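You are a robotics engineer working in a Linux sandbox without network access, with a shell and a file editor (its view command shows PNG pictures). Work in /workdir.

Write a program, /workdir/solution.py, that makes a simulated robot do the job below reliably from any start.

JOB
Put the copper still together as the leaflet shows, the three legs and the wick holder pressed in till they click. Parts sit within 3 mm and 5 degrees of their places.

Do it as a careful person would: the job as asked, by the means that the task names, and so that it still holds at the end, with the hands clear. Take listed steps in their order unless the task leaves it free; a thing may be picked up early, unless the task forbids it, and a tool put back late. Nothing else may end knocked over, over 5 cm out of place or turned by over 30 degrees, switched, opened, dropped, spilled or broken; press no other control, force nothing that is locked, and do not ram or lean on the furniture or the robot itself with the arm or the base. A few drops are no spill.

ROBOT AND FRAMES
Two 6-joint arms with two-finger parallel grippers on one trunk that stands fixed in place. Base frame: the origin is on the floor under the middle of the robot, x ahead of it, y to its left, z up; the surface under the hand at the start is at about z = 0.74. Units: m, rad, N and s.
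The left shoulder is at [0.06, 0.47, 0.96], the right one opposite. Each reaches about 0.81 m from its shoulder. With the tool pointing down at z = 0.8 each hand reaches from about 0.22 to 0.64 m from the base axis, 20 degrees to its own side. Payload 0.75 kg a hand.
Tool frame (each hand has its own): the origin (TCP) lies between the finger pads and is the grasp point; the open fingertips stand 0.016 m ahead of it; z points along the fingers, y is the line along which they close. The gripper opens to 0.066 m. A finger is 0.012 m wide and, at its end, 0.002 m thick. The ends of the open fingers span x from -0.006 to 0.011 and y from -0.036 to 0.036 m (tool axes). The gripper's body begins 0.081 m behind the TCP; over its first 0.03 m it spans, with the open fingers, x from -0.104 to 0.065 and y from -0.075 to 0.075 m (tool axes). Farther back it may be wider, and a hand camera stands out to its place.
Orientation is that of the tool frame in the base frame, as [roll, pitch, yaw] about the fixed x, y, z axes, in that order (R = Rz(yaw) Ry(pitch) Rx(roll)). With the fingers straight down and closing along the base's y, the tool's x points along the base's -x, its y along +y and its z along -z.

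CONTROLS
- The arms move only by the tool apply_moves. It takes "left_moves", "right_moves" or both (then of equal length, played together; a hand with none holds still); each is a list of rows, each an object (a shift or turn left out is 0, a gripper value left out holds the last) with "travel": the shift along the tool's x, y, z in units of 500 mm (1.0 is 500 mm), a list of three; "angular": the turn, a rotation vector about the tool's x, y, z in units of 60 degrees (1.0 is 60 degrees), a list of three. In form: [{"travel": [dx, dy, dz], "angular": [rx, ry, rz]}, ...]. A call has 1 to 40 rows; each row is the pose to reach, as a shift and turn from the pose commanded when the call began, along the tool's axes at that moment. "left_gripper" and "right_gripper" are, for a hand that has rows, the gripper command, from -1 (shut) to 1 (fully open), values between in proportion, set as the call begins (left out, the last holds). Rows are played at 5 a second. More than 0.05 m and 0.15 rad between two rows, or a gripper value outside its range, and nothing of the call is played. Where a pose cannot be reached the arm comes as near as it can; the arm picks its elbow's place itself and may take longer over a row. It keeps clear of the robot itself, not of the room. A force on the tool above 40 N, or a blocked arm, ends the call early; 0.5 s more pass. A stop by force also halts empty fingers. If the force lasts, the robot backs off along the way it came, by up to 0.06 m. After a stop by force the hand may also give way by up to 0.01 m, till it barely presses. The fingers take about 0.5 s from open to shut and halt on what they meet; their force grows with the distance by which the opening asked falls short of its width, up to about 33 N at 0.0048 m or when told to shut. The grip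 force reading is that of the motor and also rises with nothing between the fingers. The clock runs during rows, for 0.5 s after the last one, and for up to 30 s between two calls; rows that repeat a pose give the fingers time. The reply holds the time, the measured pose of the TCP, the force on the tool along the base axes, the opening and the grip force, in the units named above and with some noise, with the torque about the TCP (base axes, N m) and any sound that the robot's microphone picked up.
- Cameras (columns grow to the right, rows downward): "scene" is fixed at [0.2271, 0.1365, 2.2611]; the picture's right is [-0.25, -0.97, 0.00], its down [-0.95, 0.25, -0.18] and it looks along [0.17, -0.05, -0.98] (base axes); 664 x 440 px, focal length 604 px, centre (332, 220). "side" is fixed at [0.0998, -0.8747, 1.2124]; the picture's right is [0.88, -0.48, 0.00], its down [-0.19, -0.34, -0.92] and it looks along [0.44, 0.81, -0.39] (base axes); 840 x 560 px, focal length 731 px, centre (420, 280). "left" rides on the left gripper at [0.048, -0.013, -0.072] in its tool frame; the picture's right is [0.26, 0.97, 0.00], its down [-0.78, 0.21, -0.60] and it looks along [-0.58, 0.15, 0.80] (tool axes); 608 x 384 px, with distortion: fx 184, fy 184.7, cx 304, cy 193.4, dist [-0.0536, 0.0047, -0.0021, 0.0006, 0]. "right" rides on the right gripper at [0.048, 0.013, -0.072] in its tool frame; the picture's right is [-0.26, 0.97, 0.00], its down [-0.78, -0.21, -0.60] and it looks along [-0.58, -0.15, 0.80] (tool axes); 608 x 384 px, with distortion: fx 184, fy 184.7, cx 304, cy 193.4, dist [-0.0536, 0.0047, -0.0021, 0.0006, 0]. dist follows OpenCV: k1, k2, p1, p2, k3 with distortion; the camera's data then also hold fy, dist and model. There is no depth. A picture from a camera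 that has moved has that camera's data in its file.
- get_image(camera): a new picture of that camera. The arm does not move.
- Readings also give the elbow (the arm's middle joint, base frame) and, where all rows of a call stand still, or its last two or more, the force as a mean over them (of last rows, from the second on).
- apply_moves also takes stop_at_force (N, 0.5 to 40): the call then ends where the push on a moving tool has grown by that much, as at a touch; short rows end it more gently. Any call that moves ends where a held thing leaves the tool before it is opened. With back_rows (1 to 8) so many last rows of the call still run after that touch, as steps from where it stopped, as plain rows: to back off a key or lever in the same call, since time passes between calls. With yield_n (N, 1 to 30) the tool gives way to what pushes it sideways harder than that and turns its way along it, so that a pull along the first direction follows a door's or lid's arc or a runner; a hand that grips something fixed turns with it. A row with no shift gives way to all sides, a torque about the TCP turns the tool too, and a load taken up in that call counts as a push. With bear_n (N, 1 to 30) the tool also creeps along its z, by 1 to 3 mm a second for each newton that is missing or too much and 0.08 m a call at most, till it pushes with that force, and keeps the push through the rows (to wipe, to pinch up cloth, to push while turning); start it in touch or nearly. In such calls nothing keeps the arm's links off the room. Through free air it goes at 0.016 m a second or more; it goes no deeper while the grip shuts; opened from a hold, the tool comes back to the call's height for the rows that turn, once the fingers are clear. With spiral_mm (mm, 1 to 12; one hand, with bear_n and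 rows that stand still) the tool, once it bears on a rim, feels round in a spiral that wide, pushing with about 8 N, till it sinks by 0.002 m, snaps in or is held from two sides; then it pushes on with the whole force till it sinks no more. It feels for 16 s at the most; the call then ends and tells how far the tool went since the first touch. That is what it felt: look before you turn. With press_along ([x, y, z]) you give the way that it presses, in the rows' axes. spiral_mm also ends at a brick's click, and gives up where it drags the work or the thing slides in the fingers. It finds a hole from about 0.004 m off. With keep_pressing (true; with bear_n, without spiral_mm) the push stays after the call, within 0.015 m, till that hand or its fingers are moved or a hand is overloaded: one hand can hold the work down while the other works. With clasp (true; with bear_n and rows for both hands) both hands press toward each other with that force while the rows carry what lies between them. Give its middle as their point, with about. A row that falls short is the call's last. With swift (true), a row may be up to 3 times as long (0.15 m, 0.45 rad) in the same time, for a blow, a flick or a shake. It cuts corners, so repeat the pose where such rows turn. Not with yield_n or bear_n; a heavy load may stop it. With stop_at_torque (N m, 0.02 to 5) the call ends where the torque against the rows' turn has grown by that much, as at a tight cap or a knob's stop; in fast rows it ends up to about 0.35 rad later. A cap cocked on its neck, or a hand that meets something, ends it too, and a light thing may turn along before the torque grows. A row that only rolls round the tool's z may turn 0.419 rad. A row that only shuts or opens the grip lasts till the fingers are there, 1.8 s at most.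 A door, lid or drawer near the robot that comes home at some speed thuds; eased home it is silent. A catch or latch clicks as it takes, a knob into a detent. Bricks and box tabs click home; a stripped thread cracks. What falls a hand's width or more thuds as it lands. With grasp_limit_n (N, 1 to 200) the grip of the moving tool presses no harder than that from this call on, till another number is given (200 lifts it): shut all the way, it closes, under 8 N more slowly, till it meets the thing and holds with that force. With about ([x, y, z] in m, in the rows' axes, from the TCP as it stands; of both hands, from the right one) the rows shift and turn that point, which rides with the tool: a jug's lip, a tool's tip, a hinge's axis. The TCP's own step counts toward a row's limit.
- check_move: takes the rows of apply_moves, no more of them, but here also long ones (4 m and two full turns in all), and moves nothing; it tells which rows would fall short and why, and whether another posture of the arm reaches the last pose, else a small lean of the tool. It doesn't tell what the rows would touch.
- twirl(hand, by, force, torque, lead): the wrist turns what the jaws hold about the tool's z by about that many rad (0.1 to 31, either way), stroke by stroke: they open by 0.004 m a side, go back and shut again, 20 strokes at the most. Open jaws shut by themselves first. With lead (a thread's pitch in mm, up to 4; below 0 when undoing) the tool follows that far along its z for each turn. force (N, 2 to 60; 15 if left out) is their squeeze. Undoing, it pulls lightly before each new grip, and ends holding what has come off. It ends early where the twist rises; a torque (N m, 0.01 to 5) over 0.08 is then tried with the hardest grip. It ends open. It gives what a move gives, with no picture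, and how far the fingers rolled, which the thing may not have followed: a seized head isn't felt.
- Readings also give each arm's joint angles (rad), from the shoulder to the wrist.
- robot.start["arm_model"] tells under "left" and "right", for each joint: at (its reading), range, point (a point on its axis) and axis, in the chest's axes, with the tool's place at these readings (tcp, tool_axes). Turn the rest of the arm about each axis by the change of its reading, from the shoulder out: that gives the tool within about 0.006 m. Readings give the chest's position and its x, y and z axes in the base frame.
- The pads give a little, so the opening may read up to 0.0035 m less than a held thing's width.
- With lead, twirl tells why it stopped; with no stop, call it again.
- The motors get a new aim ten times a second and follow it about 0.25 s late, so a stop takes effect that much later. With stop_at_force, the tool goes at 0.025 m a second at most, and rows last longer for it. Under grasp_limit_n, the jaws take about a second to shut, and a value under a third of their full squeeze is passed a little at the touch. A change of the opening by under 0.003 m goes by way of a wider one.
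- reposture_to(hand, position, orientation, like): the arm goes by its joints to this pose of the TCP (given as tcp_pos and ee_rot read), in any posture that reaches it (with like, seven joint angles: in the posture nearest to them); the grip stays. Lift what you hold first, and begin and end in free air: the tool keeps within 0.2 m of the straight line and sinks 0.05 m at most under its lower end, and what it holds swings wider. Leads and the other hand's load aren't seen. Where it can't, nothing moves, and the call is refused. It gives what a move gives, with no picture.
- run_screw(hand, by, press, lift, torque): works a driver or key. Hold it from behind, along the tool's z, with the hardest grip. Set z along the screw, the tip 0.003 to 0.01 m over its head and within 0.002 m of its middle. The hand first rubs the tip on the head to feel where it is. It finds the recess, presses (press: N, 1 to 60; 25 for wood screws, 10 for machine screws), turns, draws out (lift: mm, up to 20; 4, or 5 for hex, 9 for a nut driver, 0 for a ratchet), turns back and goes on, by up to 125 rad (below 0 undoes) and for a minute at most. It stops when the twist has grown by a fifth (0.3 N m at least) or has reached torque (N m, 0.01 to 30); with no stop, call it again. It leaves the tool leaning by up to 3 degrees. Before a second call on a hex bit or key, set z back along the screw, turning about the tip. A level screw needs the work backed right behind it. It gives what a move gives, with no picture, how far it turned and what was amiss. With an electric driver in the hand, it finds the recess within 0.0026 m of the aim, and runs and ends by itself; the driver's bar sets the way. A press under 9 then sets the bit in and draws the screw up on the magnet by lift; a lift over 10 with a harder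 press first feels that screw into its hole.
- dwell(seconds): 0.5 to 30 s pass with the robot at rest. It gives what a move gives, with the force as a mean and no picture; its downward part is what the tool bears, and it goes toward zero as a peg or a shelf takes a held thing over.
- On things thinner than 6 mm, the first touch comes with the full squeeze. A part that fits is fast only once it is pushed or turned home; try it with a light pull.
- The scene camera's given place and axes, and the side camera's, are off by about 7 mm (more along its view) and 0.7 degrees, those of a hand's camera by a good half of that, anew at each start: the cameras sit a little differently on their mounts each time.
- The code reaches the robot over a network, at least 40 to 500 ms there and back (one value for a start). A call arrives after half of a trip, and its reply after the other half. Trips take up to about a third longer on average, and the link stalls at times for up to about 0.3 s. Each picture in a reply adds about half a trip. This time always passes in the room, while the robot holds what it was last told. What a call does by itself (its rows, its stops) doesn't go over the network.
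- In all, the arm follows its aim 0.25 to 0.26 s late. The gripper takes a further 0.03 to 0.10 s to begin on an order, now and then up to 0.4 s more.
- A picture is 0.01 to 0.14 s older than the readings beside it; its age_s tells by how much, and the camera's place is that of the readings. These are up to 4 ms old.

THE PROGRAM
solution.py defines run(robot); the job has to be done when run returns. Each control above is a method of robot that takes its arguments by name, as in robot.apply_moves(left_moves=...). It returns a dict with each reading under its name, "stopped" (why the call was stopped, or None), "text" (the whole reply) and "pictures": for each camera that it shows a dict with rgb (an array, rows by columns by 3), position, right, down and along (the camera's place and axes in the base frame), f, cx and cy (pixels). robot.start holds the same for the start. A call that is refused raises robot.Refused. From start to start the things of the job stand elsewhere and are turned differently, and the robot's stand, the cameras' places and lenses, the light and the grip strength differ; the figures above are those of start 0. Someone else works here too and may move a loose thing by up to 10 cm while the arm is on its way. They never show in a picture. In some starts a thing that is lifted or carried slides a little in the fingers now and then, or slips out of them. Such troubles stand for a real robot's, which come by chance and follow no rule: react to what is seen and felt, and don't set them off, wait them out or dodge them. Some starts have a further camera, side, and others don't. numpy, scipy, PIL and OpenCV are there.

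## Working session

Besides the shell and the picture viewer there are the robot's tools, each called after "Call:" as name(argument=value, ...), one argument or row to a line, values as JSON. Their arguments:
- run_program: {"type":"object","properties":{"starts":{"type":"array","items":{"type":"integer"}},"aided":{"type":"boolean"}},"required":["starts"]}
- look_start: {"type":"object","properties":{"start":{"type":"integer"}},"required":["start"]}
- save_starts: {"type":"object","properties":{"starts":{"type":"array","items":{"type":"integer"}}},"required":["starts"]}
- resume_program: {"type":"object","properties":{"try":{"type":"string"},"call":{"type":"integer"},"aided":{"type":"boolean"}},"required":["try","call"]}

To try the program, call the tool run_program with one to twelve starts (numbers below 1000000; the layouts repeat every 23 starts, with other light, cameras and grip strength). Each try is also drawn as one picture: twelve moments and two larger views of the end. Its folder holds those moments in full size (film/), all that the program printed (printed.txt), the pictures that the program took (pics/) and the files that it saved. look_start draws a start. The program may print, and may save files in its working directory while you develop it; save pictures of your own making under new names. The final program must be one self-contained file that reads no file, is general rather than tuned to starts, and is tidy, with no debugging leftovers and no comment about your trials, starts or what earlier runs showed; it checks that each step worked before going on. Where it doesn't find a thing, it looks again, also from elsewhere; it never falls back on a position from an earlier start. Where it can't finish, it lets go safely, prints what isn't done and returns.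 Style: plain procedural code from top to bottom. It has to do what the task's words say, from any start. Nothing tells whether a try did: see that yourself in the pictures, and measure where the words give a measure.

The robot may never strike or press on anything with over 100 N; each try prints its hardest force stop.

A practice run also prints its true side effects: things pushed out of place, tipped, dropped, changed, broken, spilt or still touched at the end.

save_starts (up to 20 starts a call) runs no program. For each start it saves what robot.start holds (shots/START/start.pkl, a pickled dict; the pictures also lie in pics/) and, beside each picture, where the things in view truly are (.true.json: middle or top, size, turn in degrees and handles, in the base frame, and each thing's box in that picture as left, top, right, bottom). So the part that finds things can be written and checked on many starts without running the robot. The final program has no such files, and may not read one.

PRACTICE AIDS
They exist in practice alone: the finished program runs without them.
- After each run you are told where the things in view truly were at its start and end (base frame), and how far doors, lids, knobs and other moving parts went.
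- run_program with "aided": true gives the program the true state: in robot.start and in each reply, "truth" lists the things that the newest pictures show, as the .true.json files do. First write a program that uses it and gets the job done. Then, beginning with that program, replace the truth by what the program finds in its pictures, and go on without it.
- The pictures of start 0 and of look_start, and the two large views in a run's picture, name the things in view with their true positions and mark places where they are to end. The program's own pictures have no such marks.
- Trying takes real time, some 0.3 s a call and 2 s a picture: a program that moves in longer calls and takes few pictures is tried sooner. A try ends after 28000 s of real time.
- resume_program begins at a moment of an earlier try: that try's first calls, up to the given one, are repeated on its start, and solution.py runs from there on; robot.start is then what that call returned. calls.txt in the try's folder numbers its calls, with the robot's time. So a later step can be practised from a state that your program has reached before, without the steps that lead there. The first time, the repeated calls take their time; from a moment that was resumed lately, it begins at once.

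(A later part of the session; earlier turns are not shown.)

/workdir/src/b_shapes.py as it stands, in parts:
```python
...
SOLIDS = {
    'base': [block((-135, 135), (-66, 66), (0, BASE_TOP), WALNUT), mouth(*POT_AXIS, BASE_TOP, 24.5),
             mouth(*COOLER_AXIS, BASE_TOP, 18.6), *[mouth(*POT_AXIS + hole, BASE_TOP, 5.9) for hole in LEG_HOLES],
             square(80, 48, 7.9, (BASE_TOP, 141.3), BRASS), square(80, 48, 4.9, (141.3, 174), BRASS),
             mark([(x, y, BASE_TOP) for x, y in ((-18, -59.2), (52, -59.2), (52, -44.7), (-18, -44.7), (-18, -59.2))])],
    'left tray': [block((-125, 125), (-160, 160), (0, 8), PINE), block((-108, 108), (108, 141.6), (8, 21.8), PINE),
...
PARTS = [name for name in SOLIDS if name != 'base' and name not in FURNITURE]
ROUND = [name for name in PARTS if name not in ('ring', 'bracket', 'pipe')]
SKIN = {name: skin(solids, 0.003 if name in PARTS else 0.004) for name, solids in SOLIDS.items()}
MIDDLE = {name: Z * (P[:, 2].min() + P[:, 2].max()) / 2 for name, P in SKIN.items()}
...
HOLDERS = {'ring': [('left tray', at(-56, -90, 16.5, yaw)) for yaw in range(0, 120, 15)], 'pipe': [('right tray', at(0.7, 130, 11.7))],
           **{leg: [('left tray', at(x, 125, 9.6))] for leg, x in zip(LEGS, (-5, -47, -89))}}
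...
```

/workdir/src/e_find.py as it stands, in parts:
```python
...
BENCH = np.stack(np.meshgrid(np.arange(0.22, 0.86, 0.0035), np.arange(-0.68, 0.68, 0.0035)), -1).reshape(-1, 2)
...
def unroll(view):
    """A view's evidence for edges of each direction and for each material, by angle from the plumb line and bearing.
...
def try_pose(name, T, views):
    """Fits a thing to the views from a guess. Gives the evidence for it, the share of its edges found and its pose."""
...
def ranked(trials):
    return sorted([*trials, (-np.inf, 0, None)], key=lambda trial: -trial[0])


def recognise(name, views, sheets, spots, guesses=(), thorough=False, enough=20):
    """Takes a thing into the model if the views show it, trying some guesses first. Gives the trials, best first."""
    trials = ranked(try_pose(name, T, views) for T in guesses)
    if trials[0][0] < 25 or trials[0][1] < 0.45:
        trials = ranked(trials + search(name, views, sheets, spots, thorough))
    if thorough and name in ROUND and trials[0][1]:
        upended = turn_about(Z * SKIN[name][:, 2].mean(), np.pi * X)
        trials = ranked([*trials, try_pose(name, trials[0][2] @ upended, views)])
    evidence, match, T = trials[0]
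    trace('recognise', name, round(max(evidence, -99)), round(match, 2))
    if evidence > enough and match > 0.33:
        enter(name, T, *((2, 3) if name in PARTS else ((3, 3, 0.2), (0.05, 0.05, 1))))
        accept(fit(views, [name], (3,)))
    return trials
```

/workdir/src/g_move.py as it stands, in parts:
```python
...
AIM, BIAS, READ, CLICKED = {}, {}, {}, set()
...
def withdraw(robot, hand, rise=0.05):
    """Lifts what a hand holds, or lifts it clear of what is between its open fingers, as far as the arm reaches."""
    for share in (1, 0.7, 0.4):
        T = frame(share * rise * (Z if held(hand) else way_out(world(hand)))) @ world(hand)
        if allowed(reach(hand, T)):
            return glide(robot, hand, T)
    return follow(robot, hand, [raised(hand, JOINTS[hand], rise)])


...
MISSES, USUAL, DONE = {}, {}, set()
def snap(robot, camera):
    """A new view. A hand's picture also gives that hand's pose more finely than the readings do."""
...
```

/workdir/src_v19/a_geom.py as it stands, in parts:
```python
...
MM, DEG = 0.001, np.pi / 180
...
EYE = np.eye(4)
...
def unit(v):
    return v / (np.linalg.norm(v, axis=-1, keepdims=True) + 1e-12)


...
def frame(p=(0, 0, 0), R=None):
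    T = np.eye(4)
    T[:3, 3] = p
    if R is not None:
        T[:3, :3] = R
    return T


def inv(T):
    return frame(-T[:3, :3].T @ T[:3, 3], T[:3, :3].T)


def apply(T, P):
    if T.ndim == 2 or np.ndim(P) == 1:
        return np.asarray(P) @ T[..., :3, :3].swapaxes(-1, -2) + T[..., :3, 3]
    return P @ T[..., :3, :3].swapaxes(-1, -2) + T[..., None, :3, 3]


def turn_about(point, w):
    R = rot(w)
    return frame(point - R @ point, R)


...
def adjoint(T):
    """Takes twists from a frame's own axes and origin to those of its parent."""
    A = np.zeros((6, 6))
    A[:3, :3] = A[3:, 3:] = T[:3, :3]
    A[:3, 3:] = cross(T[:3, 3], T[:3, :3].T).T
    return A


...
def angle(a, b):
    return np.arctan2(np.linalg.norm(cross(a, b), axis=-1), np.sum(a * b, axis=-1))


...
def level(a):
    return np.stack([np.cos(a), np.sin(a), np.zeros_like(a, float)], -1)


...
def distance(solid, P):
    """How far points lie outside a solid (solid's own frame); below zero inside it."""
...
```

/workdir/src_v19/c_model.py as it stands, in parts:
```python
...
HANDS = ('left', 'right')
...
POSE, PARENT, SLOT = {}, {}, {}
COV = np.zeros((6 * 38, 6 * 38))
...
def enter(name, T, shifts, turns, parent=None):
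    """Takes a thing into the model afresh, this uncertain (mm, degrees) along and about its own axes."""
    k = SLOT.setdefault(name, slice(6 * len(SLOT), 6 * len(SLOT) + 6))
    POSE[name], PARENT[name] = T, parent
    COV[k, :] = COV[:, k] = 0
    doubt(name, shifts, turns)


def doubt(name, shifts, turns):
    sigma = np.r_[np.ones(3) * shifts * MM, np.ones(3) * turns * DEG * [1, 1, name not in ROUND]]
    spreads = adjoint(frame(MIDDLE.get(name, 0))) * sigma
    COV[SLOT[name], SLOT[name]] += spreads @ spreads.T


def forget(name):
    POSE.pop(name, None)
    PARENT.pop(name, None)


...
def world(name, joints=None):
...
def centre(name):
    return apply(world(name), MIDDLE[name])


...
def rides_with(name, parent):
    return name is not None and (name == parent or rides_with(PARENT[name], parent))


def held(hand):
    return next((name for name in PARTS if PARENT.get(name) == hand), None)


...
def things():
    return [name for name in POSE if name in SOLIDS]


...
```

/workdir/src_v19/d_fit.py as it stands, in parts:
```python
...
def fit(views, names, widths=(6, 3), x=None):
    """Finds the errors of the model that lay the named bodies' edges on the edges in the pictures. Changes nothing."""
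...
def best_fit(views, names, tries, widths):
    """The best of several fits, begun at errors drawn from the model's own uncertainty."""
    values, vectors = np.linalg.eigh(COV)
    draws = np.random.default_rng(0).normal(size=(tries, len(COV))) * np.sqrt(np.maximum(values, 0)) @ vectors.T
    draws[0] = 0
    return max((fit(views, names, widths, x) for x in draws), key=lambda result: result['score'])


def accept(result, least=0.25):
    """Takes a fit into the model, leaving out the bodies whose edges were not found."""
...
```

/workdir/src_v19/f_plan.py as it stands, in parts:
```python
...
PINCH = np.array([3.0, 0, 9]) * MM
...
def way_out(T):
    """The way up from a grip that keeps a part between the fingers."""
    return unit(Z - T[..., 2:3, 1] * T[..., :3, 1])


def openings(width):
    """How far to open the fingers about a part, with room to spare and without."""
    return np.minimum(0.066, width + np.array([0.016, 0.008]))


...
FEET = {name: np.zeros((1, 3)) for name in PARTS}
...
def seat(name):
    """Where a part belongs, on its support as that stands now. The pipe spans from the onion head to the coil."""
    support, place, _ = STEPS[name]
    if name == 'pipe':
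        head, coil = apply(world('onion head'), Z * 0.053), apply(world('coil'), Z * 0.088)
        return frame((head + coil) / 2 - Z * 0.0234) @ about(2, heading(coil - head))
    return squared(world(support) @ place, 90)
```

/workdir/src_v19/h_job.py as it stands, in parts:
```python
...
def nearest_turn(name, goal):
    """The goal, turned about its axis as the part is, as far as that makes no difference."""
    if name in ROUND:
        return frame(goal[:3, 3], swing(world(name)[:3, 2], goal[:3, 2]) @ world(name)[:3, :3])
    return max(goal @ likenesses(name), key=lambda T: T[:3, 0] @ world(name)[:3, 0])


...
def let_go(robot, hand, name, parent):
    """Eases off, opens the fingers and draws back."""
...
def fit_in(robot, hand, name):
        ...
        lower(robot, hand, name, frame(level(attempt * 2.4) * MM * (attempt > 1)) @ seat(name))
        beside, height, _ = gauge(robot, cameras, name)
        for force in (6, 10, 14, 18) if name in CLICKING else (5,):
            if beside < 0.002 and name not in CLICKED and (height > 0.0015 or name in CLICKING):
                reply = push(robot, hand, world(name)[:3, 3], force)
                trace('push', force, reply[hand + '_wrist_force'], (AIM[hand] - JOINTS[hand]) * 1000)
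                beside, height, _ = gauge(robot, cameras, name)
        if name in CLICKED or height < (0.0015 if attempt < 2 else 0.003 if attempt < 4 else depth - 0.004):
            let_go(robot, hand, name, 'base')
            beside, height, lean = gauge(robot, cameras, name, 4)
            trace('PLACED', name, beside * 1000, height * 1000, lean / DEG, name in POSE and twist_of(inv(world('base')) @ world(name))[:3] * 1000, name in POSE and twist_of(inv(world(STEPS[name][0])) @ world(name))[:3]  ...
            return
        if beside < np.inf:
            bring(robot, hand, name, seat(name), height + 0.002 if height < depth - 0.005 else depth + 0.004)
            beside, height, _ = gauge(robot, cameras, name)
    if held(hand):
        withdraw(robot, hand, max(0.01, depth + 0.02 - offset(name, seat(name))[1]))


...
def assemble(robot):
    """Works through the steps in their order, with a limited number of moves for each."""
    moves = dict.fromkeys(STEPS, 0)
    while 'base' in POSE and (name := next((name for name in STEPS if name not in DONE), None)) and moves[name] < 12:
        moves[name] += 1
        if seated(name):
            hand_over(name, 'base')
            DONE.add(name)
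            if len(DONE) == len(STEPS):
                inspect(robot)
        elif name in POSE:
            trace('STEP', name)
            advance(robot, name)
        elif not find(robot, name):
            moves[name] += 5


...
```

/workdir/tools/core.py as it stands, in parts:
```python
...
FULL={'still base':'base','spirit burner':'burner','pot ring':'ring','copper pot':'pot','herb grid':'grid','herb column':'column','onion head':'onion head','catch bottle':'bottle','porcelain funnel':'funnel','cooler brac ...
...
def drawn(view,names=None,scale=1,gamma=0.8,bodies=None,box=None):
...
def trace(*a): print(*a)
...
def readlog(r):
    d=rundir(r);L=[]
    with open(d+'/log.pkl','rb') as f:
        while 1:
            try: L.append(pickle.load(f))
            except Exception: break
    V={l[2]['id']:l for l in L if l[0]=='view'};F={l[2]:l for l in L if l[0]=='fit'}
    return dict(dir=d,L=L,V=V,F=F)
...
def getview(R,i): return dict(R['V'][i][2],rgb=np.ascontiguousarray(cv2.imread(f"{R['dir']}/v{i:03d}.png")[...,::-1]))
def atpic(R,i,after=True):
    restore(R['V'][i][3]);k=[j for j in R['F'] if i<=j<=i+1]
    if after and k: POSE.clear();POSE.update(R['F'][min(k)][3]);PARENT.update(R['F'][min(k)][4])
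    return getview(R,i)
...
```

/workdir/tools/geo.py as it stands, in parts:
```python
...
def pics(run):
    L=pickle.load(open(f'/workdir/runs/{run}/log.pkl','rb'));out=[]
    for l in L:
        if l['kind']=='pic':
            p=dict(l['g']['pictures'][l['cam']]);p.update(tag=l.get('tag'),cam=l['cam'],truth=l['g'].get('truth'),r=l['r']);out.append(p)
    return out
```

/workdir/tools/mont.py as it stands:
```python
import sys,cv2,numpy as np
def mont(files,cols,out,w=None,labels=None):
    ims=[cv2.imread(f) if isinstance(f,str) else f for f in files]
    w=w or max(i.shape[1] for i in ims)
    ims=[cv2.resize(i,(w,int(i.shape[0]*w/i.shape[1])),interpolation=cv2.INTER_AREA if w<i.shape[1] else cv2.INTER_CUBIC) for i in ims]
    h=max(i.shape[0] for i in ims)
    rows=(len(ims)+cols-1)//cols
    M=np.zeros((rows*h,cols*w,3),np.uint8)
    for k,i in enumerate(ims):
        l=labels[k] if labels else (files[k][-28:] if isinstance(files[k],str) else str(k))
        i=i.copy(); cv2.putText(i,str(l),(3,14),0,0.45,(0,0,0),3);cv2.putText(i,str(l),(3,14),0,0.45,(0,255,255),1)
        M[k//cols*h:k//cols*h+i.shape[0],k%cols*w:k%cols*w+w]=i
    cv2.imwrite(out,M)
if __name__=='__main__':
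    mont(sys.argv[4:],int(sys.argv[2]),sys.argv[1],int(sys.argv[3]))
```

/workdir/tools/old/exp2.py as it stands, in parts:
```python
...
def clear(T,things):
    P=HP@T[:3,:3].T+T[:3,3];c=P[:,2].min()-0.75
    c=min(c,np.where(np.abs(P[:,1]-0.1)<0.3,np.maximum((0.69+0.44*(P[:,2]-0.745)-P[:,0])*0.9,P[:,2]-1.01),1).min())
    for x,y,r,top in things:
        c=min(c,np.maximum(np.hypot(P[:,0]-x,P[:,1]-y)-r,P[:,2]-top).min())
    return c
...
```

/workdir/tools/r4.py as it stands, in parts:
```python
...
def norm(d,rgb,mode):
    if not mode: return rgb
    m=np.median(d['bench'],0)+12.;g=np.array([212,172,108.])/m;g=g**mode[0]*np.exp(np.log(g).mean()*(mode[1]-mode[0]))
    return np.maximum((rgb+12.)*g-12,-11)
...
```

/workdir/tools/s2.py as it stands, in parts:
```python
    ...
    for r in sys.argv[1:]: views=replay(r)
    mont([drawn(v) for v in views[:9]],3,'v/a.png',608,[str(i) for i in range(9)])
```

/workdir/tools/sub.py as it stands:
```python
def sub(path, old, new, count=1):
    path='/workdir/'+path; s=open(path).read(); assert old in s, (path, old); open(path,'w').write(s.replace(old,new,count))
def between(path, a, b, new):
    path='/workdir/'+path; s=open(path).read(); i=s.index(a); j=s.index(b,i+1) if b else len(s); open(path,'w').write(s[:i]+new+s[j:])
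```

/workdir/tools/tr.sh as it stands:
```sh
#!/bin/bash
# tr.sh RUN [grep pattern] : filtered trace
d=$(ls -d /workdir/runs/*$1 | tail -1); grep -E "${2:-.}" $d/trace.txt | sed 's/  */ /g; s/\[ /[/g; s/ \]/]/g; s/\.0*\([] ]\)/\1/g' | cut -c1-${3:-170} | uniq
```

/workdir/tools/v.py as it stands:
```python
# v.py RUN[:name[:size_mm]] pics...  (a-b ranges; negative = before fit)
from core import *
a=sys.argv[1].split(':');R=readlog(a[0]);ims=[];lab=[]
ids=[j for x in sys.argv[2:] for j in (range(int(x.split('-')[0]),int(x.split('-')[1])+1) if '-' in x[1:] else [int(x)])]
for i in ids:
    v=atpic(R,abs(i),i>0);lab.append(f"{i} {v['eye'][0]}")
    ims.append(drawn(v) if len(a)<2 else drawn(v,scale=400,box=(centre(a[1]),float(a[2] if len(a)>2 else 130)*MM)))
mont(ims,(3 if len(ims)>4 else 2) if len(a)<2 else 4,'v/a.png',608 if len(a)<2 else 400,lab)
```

View /workdir/v/a.png

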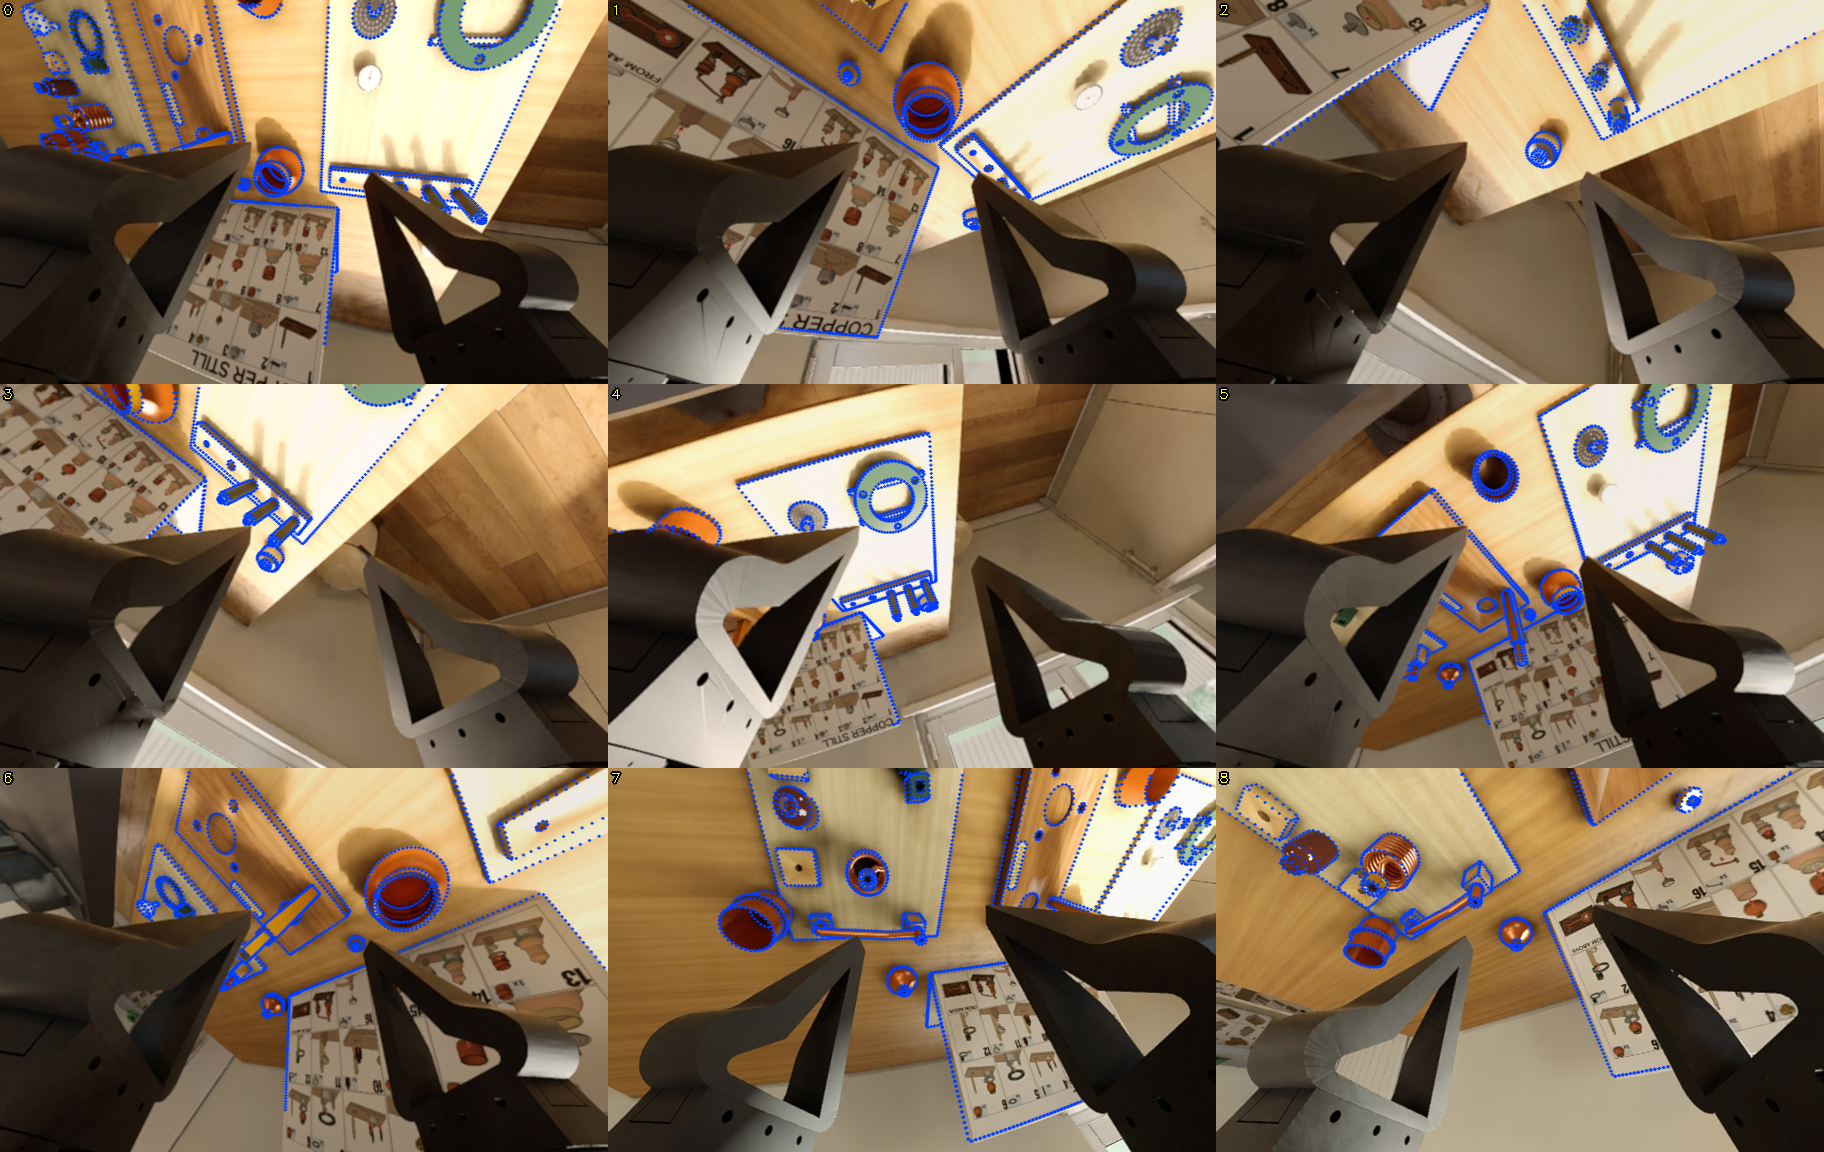

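```bash
cd /workdir; export OPENBLAS_NUM_THREADS=1; sed -i 's/^    mont(\[drawn(v) for v in views\[:9\]\]/    if len(sys.argv)==2: mont([drawn(v) for v in views[:9]]/' tools/s2.py; (python3 tools/s2.py 019_start48 019_start53 019_start59 019_start60 019_start62 019_start65 019_start66 018_start1 018_start2 018_start5 018_start9 018_start12 018_start14 018_start16 018_start19 > /tmp/s2a.txt 2>&1 &) ; cat > tools/f2.py <<'E'
# f2.py RUN name pics... : replay of a close examination
from core import *
import core
R=readlog(sys.argv[1]);name=sys.argv[2];ids=[int(x) for x in sys.argv[3:]]
atpic(R,ids[-1]+1,False);T=world(name) if name in POSE else None;point=centre(name);forget(name)
views=[getview(R,i) for i in ids];sheets=[unroll(v) for v in views]
tr=recognise(name,views,sheets,BENCH[np.linalg.norm(BENCH-point[:2],axis=1)<0.1],[],True,15)
for e,m,T in tr[:-1]: print(round(e),round(m,2),apply(T,MIDDLE[name])*1000,round(angle(T[:3,2],Z)/DEG))
print([t for t in R['V'][ids[-1]][4] if FULL.get(t['name'])==name])
mont([drawn(v,scale=400,box=(centre(name),0.17)) for v in views],3,'v/a.png',400,[str(i) for i in ids])
E
python3 tools/f2.py 019_start62 "cooling pot" 294 295 296
```

```text
recognise cooling pot 59 0.63
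59 0.63 [ 644.97 -320.91  785.05] 22
51 0.54 [ 648.3  -324.43  795.8 ] 156
38 0.47 [ 648.22 -324.58  795.28] 157
13 0.27 [ 648.59 -324.63  796.29] 149
5 0.23 [ 648.91 -325.04  783.83] 7
0 0.21 [ 664.35 -327.86  783.06] 34
-3 0.2 [ 655.36 -323.39  796.14] 125Traceback (most recent call last):
  File "/workdir/tools/f2.py", line 8, in <module>
    for e,m,T in tr[:-1]: print(round(e),round(m,2),apply(T,MIDDLE[name])*1000,round(angle(T[:3,2],Z)/DEG))
                                ~~~~~^^^
OverflowError: cannot convert float infinity to integer
```

View /workdir/v/a.png

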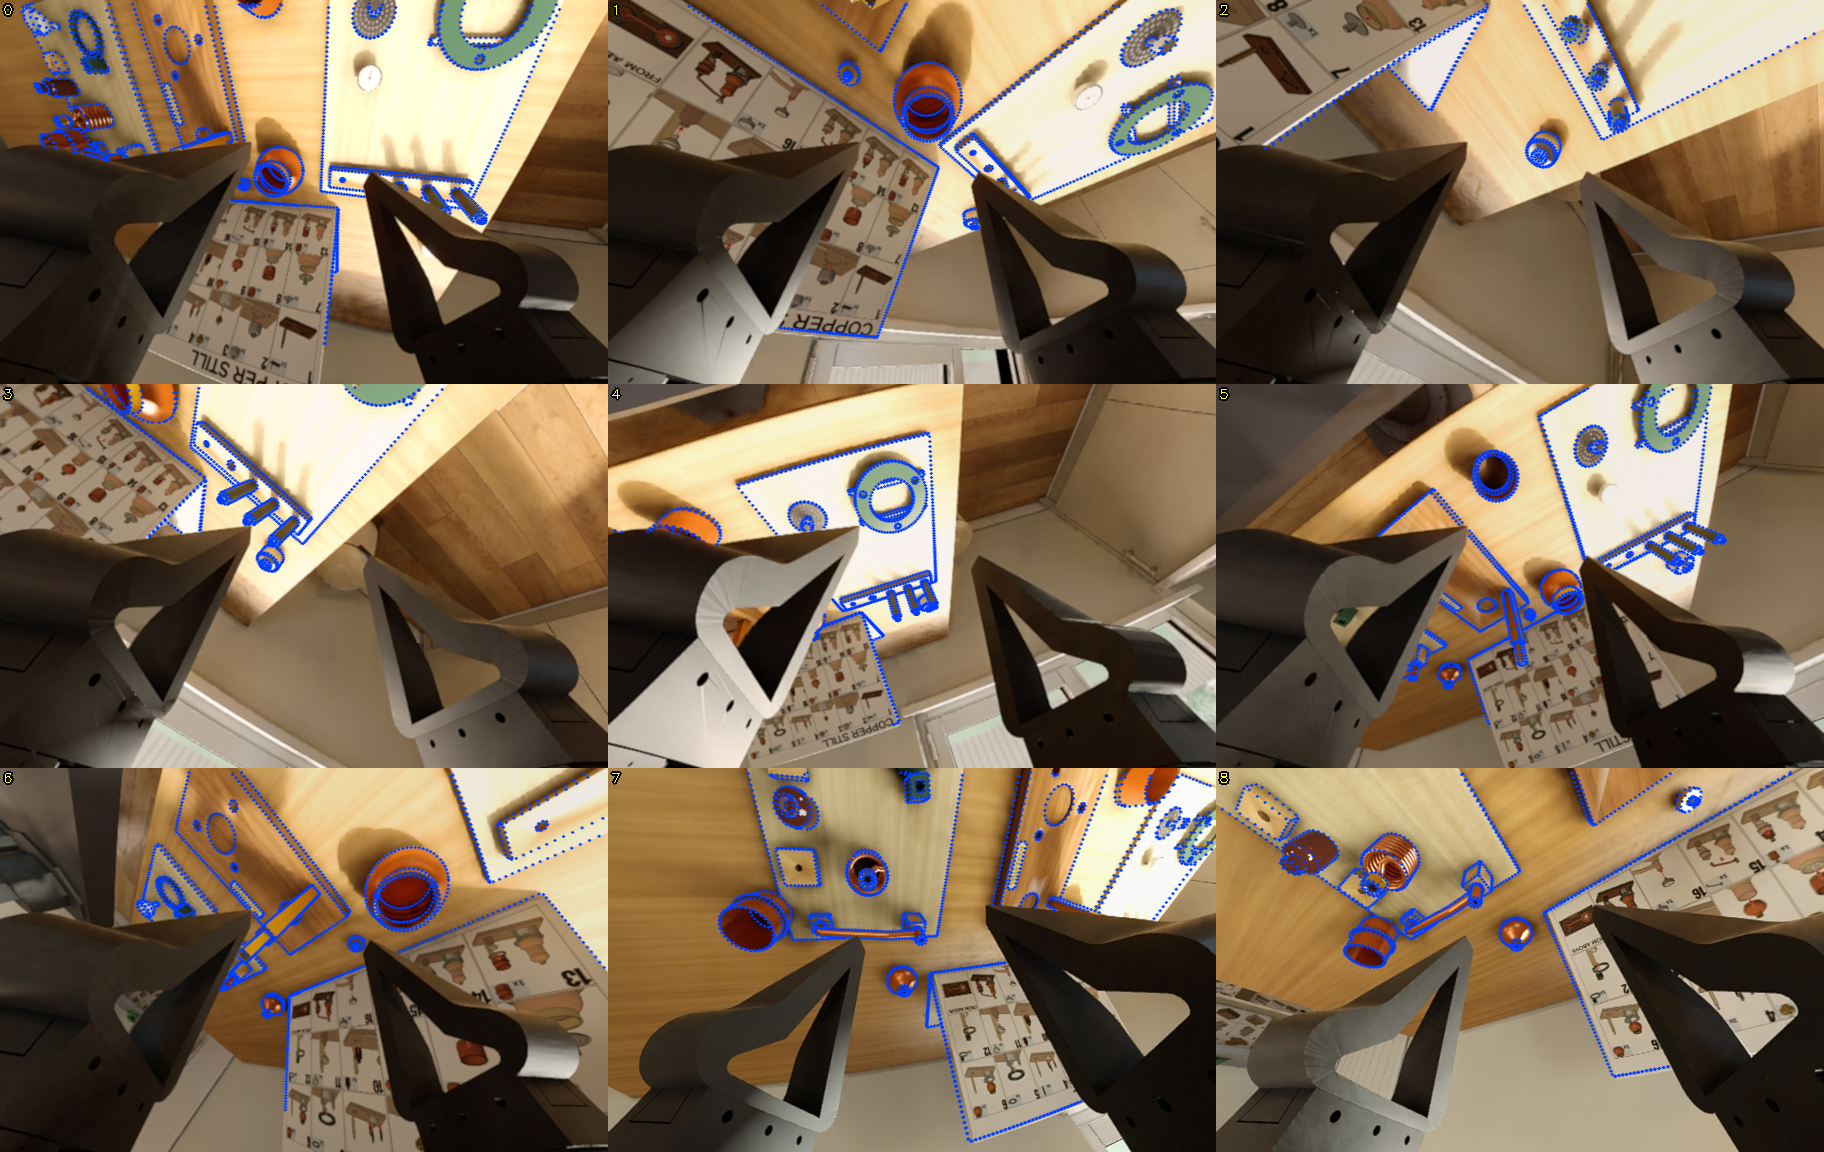

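```bash
cd /workdir; export OPENBLAS_NUM_THREADS=1; cd tools; cat > /tmp/e.py <<'E'
from sub import *
sub('src/e_find.py',"""    if thorough and name in ROUND and trials[0][1]:
        upended = turn_about(Z * SKIN[name][:, 2].mean(), np.pi * X)
        trials = ranked([*trials, try_pose(name, trials[0][2] @ upended, views)])
""","""    if thorough:
        turns = EYE, turn_about(Z * SKIN[name][:, 2].mean(), np.pi * Y)
        trials = ranked(try_pose(name, T @ turn, views) for _, match, T in trials[:3] if match for turn in turns)
""")
E
PYTHONPATH=. python3 /tmp/e.py; cd ..; python3 tools/f2.py 019_start62 "cooling pot" 294 295 296 2>&1 | head -7;  python3 tools/v.py "019_start62:second leg:150" 102 -103 103 104 105 106 107 112 113 114 116 117
```

```text
recognise cooling pot 62 0.62
62 0.62 [ 644.81 -320.88  785.04] 22
51 0.54 [ 648.32 -324.48  795.81] 156
50 0.54 [ 648.33 -324.48  795.84] 156
41 0.47 [ 648.22 -324.58  795.28] 157
40 0.49 [ 645.14 -320.99  785.  ] 23
-12 0.14 [ 642.92 -322.28  792.19] 37
```

View /workdir/v/a.png

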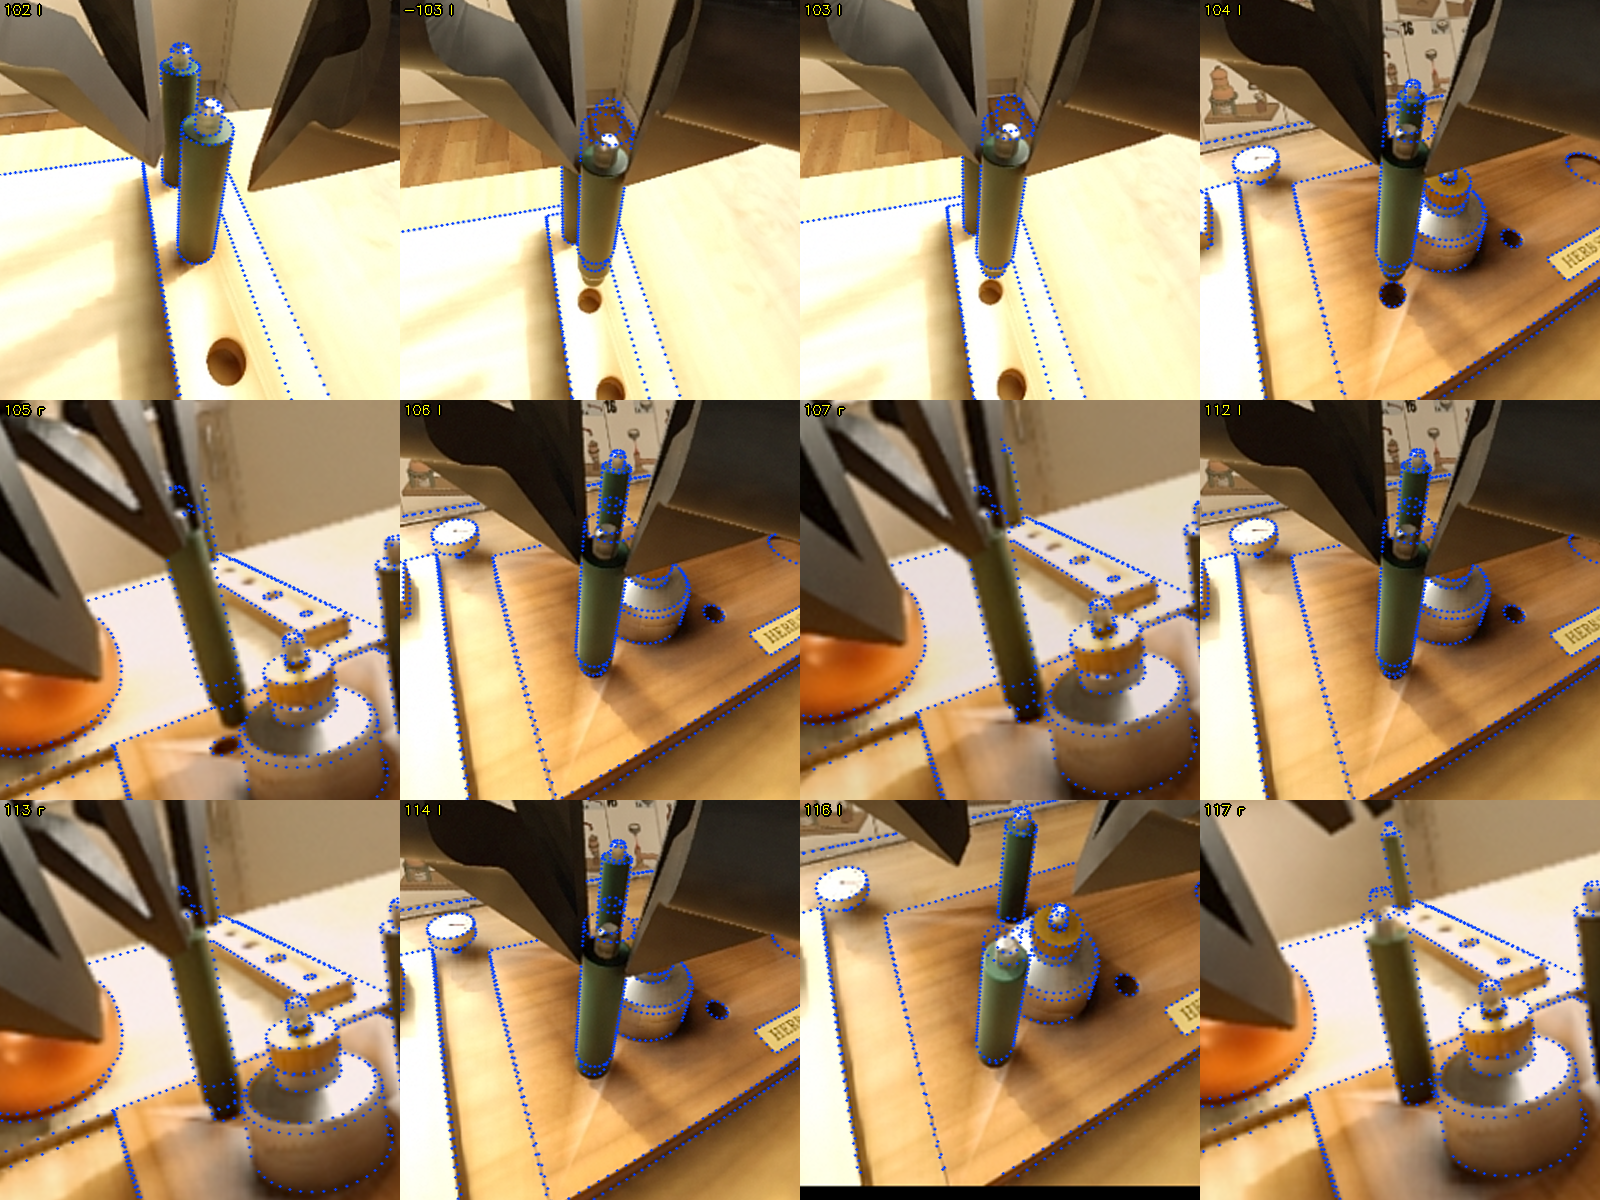

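```bash
cd /workdir; for r in 015_start21 019_start65 019_start62; do echo $r; tools/tr.sh $r "wider" 110 | head -24; done; cat /tmp/s2a.txt
```

```text
015_start21
[48 p22 163s] wider burner 0.48 0.48 0.12
[112 p54 246s] wider first leg 0.58 0.59 0.25
[141 p66 294s] wider second leg 0.57 0.57 -0.14
[190 p90 369s] wider third leg 0.49 0.6 5.65
[300 p137 549s] wider grid 0.44 0.43 -0.15
[376 p169 695s] wider column 0.5 0.5 0.68
[569 p261 958s] wider coil 0.56 0.55 -1.05
[588 p273 975s] wider coil 0.4 0.48 7.86
[630 p295 1028s] wider pipe 0.47 0.57 7.8
[660 p309 1074s] wider pipe 0.49 0.48 -0.54
[660 p309 1074s] wider thermometer 0.59 0.59 2.75
019_start65
[112 p49 308s] wider burner 0.39 0.49 6.35
[115 p51 312s] wider burner 0.38 0.5 8.54
[134 p59 342s] wider first leg 0.57 0.59 0.63
[199 p87 472s] wider third leg 0.57 0.57 0.72
[252 p110 553s] wider pot 0.55 0.55 0.56
[335 p144 699s] wider column 0.56 0.56 0.78
[549 p232 1100s] wider base 0.58 0.58 1.27
[623 p261 1218s] wider coil 0.37 0.39 -0.63
[623 p261 1218s] wider pipe 0.55 0.55 -0.89
[668 p279 1292s] wider base 0.51 0.5 -0.09
019_start62
[119 p51 400s] wider base 0.59 0.59 0.39
[233 p103 587s] wider second leg 0.33 0.45 4.32
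[270 p121 656s] wider second leg 0.36 0.65 9.71
[310 p139 730s] wider third leg 0.62 0.61 0.55
[429 p195 921s] wider grid 0.42 0.43 0.4
[473 p213 1005s] wider onion head 0.58 0.59 1.6
[674 p299 1402s] wider cooling pot 0.49 0.54 4.1
[694 p305 1436s] wider cooling pot 0.2 0.65 18.37
[696 p306 1443s] wider pipe 0.12 0.24 3.61
[698 p307 1449s] wider pipe 0.19 0.22 0.91
[709 p312 1489s] wider cooling pot 0.5 0.5 1.1
[725 p319 1522s] wider cooling pot 0.46 0.43 -1.92
[782 p345 1610s] wider coil 0.52 0.52 -0.55
[881 p393 1742s] wider coil 0.52 0.51 -0.1
[976 p440 1869s] wider coil 0.52 0.52 3.04
[979 p442 1875s] wider coil 0.39 0.53 10.96
[1072 p488 1999s] wider coil 0.53 0.53 -0.91
[1120 p516 2051s] wider coil 0.41 0.53 13.35
[1167 p537 2131s] wider coil 0.5 0.51 2.28
[1352 p627 2383s] wider base 0.61 0.61 0.42
[1545 p726 2638s] wider base 0.59 0.59 0.15
[1747 p828 2907s] wider base 0.59 0.59 -0.41
[1836 p872 3030s] wider base 0.6 0.6 0.45
```

```bash
cd /workdir; export OPENBLAS_NUM_THREADS=1; cd tools; cat > /tmp/e.py <<'E'
from sub import *
between('src/g_move.py','def look(robot','def look_at','''def seek(views, name):
    """A wider search for one thing, which may also have slid up or down. Gives its entries among the model's errors."""
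    names = [part for part in things() if rides_with(part, name)]
    trials = [best_fit(views, names, 10, (18, 10, 5, 3))]
    for slide in (-12, -8, -4, 4, 8) if name in PARTS and name not in DONE else ():
        x = np.zeros(len(COV))
        x[SLOT[name]][:3] = slide * MM * world(name)[2, :3]
        trials.append(fit(views, names, (7, 4, 3), x))
    return max(trials, key=lambda result: result['score'])['x'][SLOT[name]]


def look(robot, cameras, keen=(), tries=1):
    """Takes pictures and brings the model into line with them. The things in keen get a wider search if they don't fit.
    Gives the share of each thing's edges that was found."""
    views, names = [snap(robot, camera) for camera in cameras], [name for name in things() if name != 'leaflet']
    result = best_fit(views, names, tries, (6, 3) if tries == 1 else (9, 5, 3))
    for name in keen:
        if result['match'].get(name, 1) < max(0.35, 0.85 * USUAL.get(name, 0.5)) and result['count'][name] > 25:
            kept, x = COV.copy(), result['x'].copy()
            doubt(name, *(((2, 2, 0), 1) if name in DONE else (4, 8) if name in PARTS else ((6, 6, 0), (0, 0, 3))))
            x[SLOT[name]] = seek(views, name)
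            wider = fit(views, names, (4, 3), x)
            trace('wider', name, result['match'][name], wider['match'].get(name), wider['score'] - result['score'])
            if wider['match'].get(name, 0) > max(0.43, result['match'][name] + 0.05) and wider['score'] > result['score']:
                result = wider
            else:
                COV[:] = kept
    for name, match in accept(result)['match'].items():
        if result['count'][name] > 50 and match < 0.24:
            MISSES[name] = MISSES.get(name, 0) + 1
        elif result['count'][name] > 50 and match > 0.36:
            MISSES[name], USUAL[name] = 0, max(match, 0.9 * USUAL.get(name, 0))
    return result['match']


''')
E
PYTHONPATH=. python3 /tmp/e.py; cd ..; cat > tools/w1.py <<'E'
# w1.py mode runs : recovery from made-up slides of the held part in the 'lifted' and first 'check' pictures
from core import *
import core,re
core.trace=lambda *a:None
rng=np.random.default_rng(1);tot=[]
mode=sys.argv[1]
for r in sys.argv[2:]:
    R=readlog(r);L=open(R['dir']+'/trace.txt').read().split('\n');out=[]
    for l in L:
        m=re.match(r'\[\d+ p(\d+) \d+s\] lifted',l)
        if not m: continue
        i=int(m.group(1));v=atpic(R,i,True);hand=v['eye'].split()[0];name=held(hand)
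        if not name: continue
        good=world(name).copy();goodrel=inv(world(hand+' eye'))@good
        for kind in ('down','turn'):
            v=atpic(R,i,False);USUAL.clear();USUAL.update(R['V'][i][3]['USUAL']);DONE.clear();DONE.update(R['V'][i][3]['DONE'])
            T=world(hand);d=rng.uniform(4,11)*MM
            if kind=='down': W=frame(d*way_out(T))@world(name)
            else: W=frame(d/2*way_out(T))@turn_about(apply(T,PINCH),T[:3,1]*rng.choice([-1,1])*rng.uniform(4,14)*DEG)@world(name)
            POSE[name]=inv(T)@W;core.snap=lambda robot,cam:v
            m=core.look(None,[hand],[name],3);E=inv(world(hand+' eye'))@world(name)
            e=np.linalg.norm(apply(E,FEET[name])-apply(goodrel,FEET[name]),axis=1).max()*1000;tot.append(e)
            if e>2: out.append(f'{name[:7]} {kind} {e:.0f}mm {m.get(name,0):.2f}')
    print(r,out,flush=True)
tot=np.array(tot);print(len(tot),(tot>2).mean(),(tot>4).mean())
E
time python3 tools/w1.py a 019_start48 019_start66; cat /tmp/s2a.txt
```

```text
019_start48 ['wick ho down 2mm 0.54', 'second  turn 14mm 0.32', 'coil turn 6mm 0.54', 'pipe down 5mm 0.60', 'thermom down 2mm 0.73', 'thermom turn 4mm 0.64']
019_start66 ['bracket down 2mm 0.67', 'bracket turn 2mm 0.67', 'coil down 4mm 0.51', 'thermom down 5mm 0.54']
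74 0.13513513513513514 0.06756756756756757
start48 71s ['l 192 0.66 0.56 0.57', 'r 160 0.70 0.52 0.59'] leaf 0.62 off 9 [(77, 0.57), (79, 0.6), (192, 0.68)] []
start53 71s ['l 191 0.70 0.64 0.47', 'r 240 0.72 0.62 0.69'] leaf 0.62 off 11 [(136, 0.65), (116, 0.67), (202, 0.73)] []
real	1m58.963s
user	1m52.121s
sys	0m1.762s
```

```bash
cd /workdir; export OPENBLAS_NUM_THREADS=1; cd tools; cat > /tmp/e.py <<'E'
from sub import *
sub('src/c_model.py','''def doubt(name, shifts, turns):
    sigma = np.r_[np.ones(3) * shifts * MM, np.ones(3) * turns * DEG * [1, 1, name not in ROUND]]
    spreads = adjoint(frame(MIDDLE.get(name, 0))) * sigma
''','''def doubt(name, shifts, turns, pivot=None):
    """Makes a pose less certain, along and about the axes of some pivot in its frame or else of its middle."""
    spreads = adjoint(frame(MIDDLE.get(name, 0)) if pivot is None else pivot) * np.r_[np.ones(3) * shifts * MM, np.ones(3) * turns * DEG]
    spreads[5] *= name not in ROUND
''')
between('src/g_move.py','def seek(','def look(robot','''def seek(views, name):
    """Lets a thing be farther off, in the ways that it can move, and searches for it. Gives its entries among the errors."""
    if PARENT[name] in HANDS:
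        doubt(name, (5, 1, 5), (2, 8, 2), inv(POSE[name]) @ frame(PINCH))
    else:
        doubt(name, *(((2, 2, 0), 1) if name in DONE else (4, 8) if name in PARTS else ((6, 6, 0), (0, 0, 3))))
    names = [part for part in things() if rides_with(part, name)]
    trials = [best_fit(views, names, 10, (18, 10, 5, 3))]
    for slide in (-12, -8, -4, 4, 8) if name in PARTS and name not in DONE else ():
        x = np.zeros(len(COV))
        x[SLOT[name]][:3] = slide * MM * world(name)[2, :3]
        trials.append(fit(views, names, (7, 4, 3), x))
    return max(trials, key=lambda result: result['score'])['x'][SLOT[name]]


''')
sub('src/g_move.py',"""            doubt(name, *(((2, 2, 0), 1) if name in DONE else (4, 8) if name in PARTS else ((6, 6, 0), (0, 0, 3))))
            x[SLOT""","            x[SLOT")
E
PYTHONPATH=. python3 /tmp/e.py; cd ..; time python3 tools/w1.py a 019_start48 019_start66; cat /tmp/s2a.txt; ps aux | grep s2.py | head -3
```

```text
019_start48 ['wick ho down 2mm 0.54', 'coil turn 6mm 0.54', 'thermom turn 4mm 0.64']
019_start66 ['bracket down 2mm 0.67', 'bracket turn 2mm 0.67', 'coil down 4mm 0.51', 'thermom down 5mm 0.54']
74 0.0945945945945946 0.04054054054054054
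start48 71s ['l 192 0.66 0.56 0.57', 'r 160 0.70 0.52 0.59'] leaf 0.62 off 9 [(77, 0.57), (79, 0.6), (192, 0.68)] []
start53 71s ['l 191 0.70 0.64 0.47', 'r 240 0.72 0.62 0.69'] leaf 0.62 off 11 [(136, 0.65), (116, 0.67), (202, 0.73)] []
start59 81s ['l 174 0.63 0.57 0.49', 'r 133 0.49 0.52 0.52'] leaf 0.56 off 10 [(102, 0.57), (70, 0.52), (160, 0.57)] []
agent     8630  0.0  0.0   4320  2628 ?        S    00:39   0:00 grep s2.py
real	1m44.926s
user	1m41.388s
sys	0m1.299s
```

```bash
cd /workdir; export OPENBLAS_NUM_THREADS=1; sed -n 120,292p src/a_geom.py | grep -n "^def \|\"\"\"" | head -50; cat > /tmp/t.py <<'E'
import sys; sys.path.insert(0,'/workdir/tools')
from core import *
R=readlog('019_start62');atpic(R,292)
name='cooling pot'
def hits(way):
    P=np.vstack([apply(frame(way*rise)@world(name),SKIN[name]) for rise in np.arange(1,7)*0.008])
    return min(distance(s,apply(inv(world(part)@s['place']),P)).min() for part in PARTS if part!=name and part in POSE and np.linalg.norm(centre(part)-centre(name))<0.15 for s in SOLIDS[part] if s['hides'])
t=time.time()
print(hits(Z)*1000,time.time()-t)
for a in range(8): print(a*45,[round(hits(unit(Z*k+level(a*45*DEG)))*1000,1) for k in (2,1,0.5)])
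E
python3 /tmp/t.py
```

```text
5:def lathe(rows, place=EYE, plain=0):
6:    """A turned solid. Rows are (radius, height[, material from this crease on]) in mm, anticlockwise round its section.
7:    Within the radius plain, its creases and rims don't show."""
22:def tube(a, b, radius, stuff):
28:def hull(points, stuff, drawn=True, hides=True):
29:    """A convex solid from its corners in mm."""
42:def block(xs, ys, zs, stuff, **more):
46:def mark(points, normal=Z):
47:    """A line drawn on a flat face, such as the mouth of a hole."""
54:def mouth(x, y, z, radius):
60:def pierce(solid, origin, rays):
61:    """Distance along each ray to the solid, and the material there (solid's own frame)."""
85:def distance(solid, P):
86:    """How far points lie outside a solid (solid's own frame); below zero inside it."""
99:def skin(solids, spacing):
100:    """Points spread over the surface of some solids."""
118:def cast(bodies, origin, rays):
119:    """For each ray: distance, material and index of the first body that it meets. A body is (solids, pose)."""
137:def spread(counts):
138:    """For runs of the given lengths: the run of each sample and its fraction along that run."""
143:def outline(solid, eye, spacing):
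144:    """Points on the creases and outlines that face an eye (solid's own frame), their tangents and which are outlines."""
-0.8296197380353396 0.30933356285095215
0 [np.float64(-5.5), np.float64(-5.2), np.float64(-5.2)]
45 [np.float64(-5.4), np.float64(-5.6), np.float64(-5.3)]
90 [np.float64(-0.9), np.float64(-1.2), np.float64(-1.4)]
135 [np.float64(3.1), np.float64(5.0), np.float64(6.6)]
180 [np.float64(4.0), np.float64(6.5), np.float64(8.4)]
225 [np.float64(2.9), np.float64(4.8), np.float64(6.3)]
270 [np.float64(-0.6), np.float64(-0.4), np.float64(-0.2)]
315 [np.float64(-5.3), np.float64(-5.3), np.float64(-5.4)]
```

```bash
cd /workdir; export OPENBLAS_NUM_THREADS=1; cd tools; cat > /tmp/e.py <<'E'
from sub import *
sub('src/f_plan.py','def openings(width):','''def way_up(name):
    """The way to lift a part: straight up, or at a slant if it would take a loose neighbour along."""
    near = [part for part in PARTS if PARENT.get(part, 'lost') is None and np.linalg.norm(centre(part) - centre(name)) < 0.15]

    def room(way):
        P = np.vstack([apply(frame(way * rise) @ world(name), SKIN[name]) for rise in np.arange(1, 7) * 0.008])
        return min([distance(solid, apply(inv(world(part) @ solid['place']), P)).min()
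                    for part in near for solid in SOLIDS[part] if solid['hides']], default=1)

    return Z if name in HOLDERS or room(Z) > 0 else max([Z, *unit(2 * Z + level(np.arange(8) * 45 * DEG))], key=room)


def openings(width):''')
sub('src/g_move.py',"""    for share in (1, 0.7, 0.4):
        T = frame(share * rise * (Z if held(hand) else way_out(world(hand)))) @ world(hand)
""","""    way = way_up(held(hand)) if held(hand) else way_out(world(hand))
    for share in (1, 0.7, 0.4):
        T = frame(share * rise * way) @ world(hand)
""")
sub('src/h_job.py',"""            let_go(robot, hand, name, 'base')
""","""            let_go(robot, hand, name, 'base')
            if name in CLICKED and name in POSE:
                enter(name, inv(world('base')) @ nearest_turn(name, seat(name)), 0.5, 1, 'base')
""")
sub('src/h_job.py',"moves[name] < 12","moves[name] < 10")
E
PYTHONPATH=. python3 /tmp/e.py; cd ..; tools/build.sh; sleep 420; cat /tmp/s2a.txt
```

```text
2064 solution.py
start48 71s ['l 192 0.66 0.56 0.57', 'r 160 0.70 0.52 0.59'] leaf 0.62 off 9 [(77, 0.57), (79, 0.6), (192, 0.68)] []
start53 71s ['l 191 0.70 0.64 0.47', 'r 240 0.72 0.62 0.69'] leaf 0.62 off 11 [(136, 0.65), (116, 0.67), (202, 0.73)] []
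start59 81s ['l 174 0.63 0.57 0.49', 'r 133 0.49 0.52 0.52'] leaf 0.56 off 10 [(102, 0.57), (70, 0.52), (160, 0.57)] []
start60 55s ['l 192 0.61 0.58 0.39', 'r 194 0.64 0.51 0.66'] leaf 0.62 off 11 [(109, 0.57), (106, 0.6), (180, 0.63)] ['wick h:MISSING(15, 0.43)', 'thermo:MISSING(17, 0.46)']
start62 61s ['l 185 0.70 0.56 0.53', 'r 185 0.60 0.61 0.62'] leaf 0.57 off 6 [(115, 0.57), (99, 0.61), (183, 0.67)] ['wick h:MISSING(-6, 0.14)']
start65 59s ['l 168 0.67 0.53 0.42', 'r 179 0.66 0.47 0.62'] leaf 0.61 off 15 [(94, 0.53), (101, 0.6), (208, 0.67)] ['wick h:MISSING(10, 0.42)', 'coil:MISSING(48, 0.27)', 'thermo:MISSING(5, 0.27)']
start66 63s ['l 154 0.60 0.53 0.53', 'r 141 0.57 0.55 0.58'] leaf 0.61 off 13 [(104, 0.54), (96, 0.58), (141, 0.61)] ['thermo:MISSING(19, 0.43)']
start1 55s ['l 155 0.71 0.55 0.50', 'r 173 0.71 0.46 0.61'] leaf 0.61 off 7 [(90, 0.55), (98, 0.6), (141, 0.7)] ['wick h:1mm -2d (20, 0.39)', 'thermo:2mm 2d (20, 0.54)']
start2 70s ['l 200 0.69 0.57 0.45', 'r 144 0.59 0.43 0.54'] leaf 0.62 off 10 [(97, 0.57), (58, 0.54), (189, 0.65)] ['thermo:2mm 1d (21, 0.65)']
start5 71s ['l 170 0.64 0.49 0.56', 'r 159 0.61 0.52 0.62'] leaf 0.57 off 11 [(69, 0.52), (83, 0.61), (156, 0.64)] ['wick h:1mm 2d (23, 0.48)']
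```

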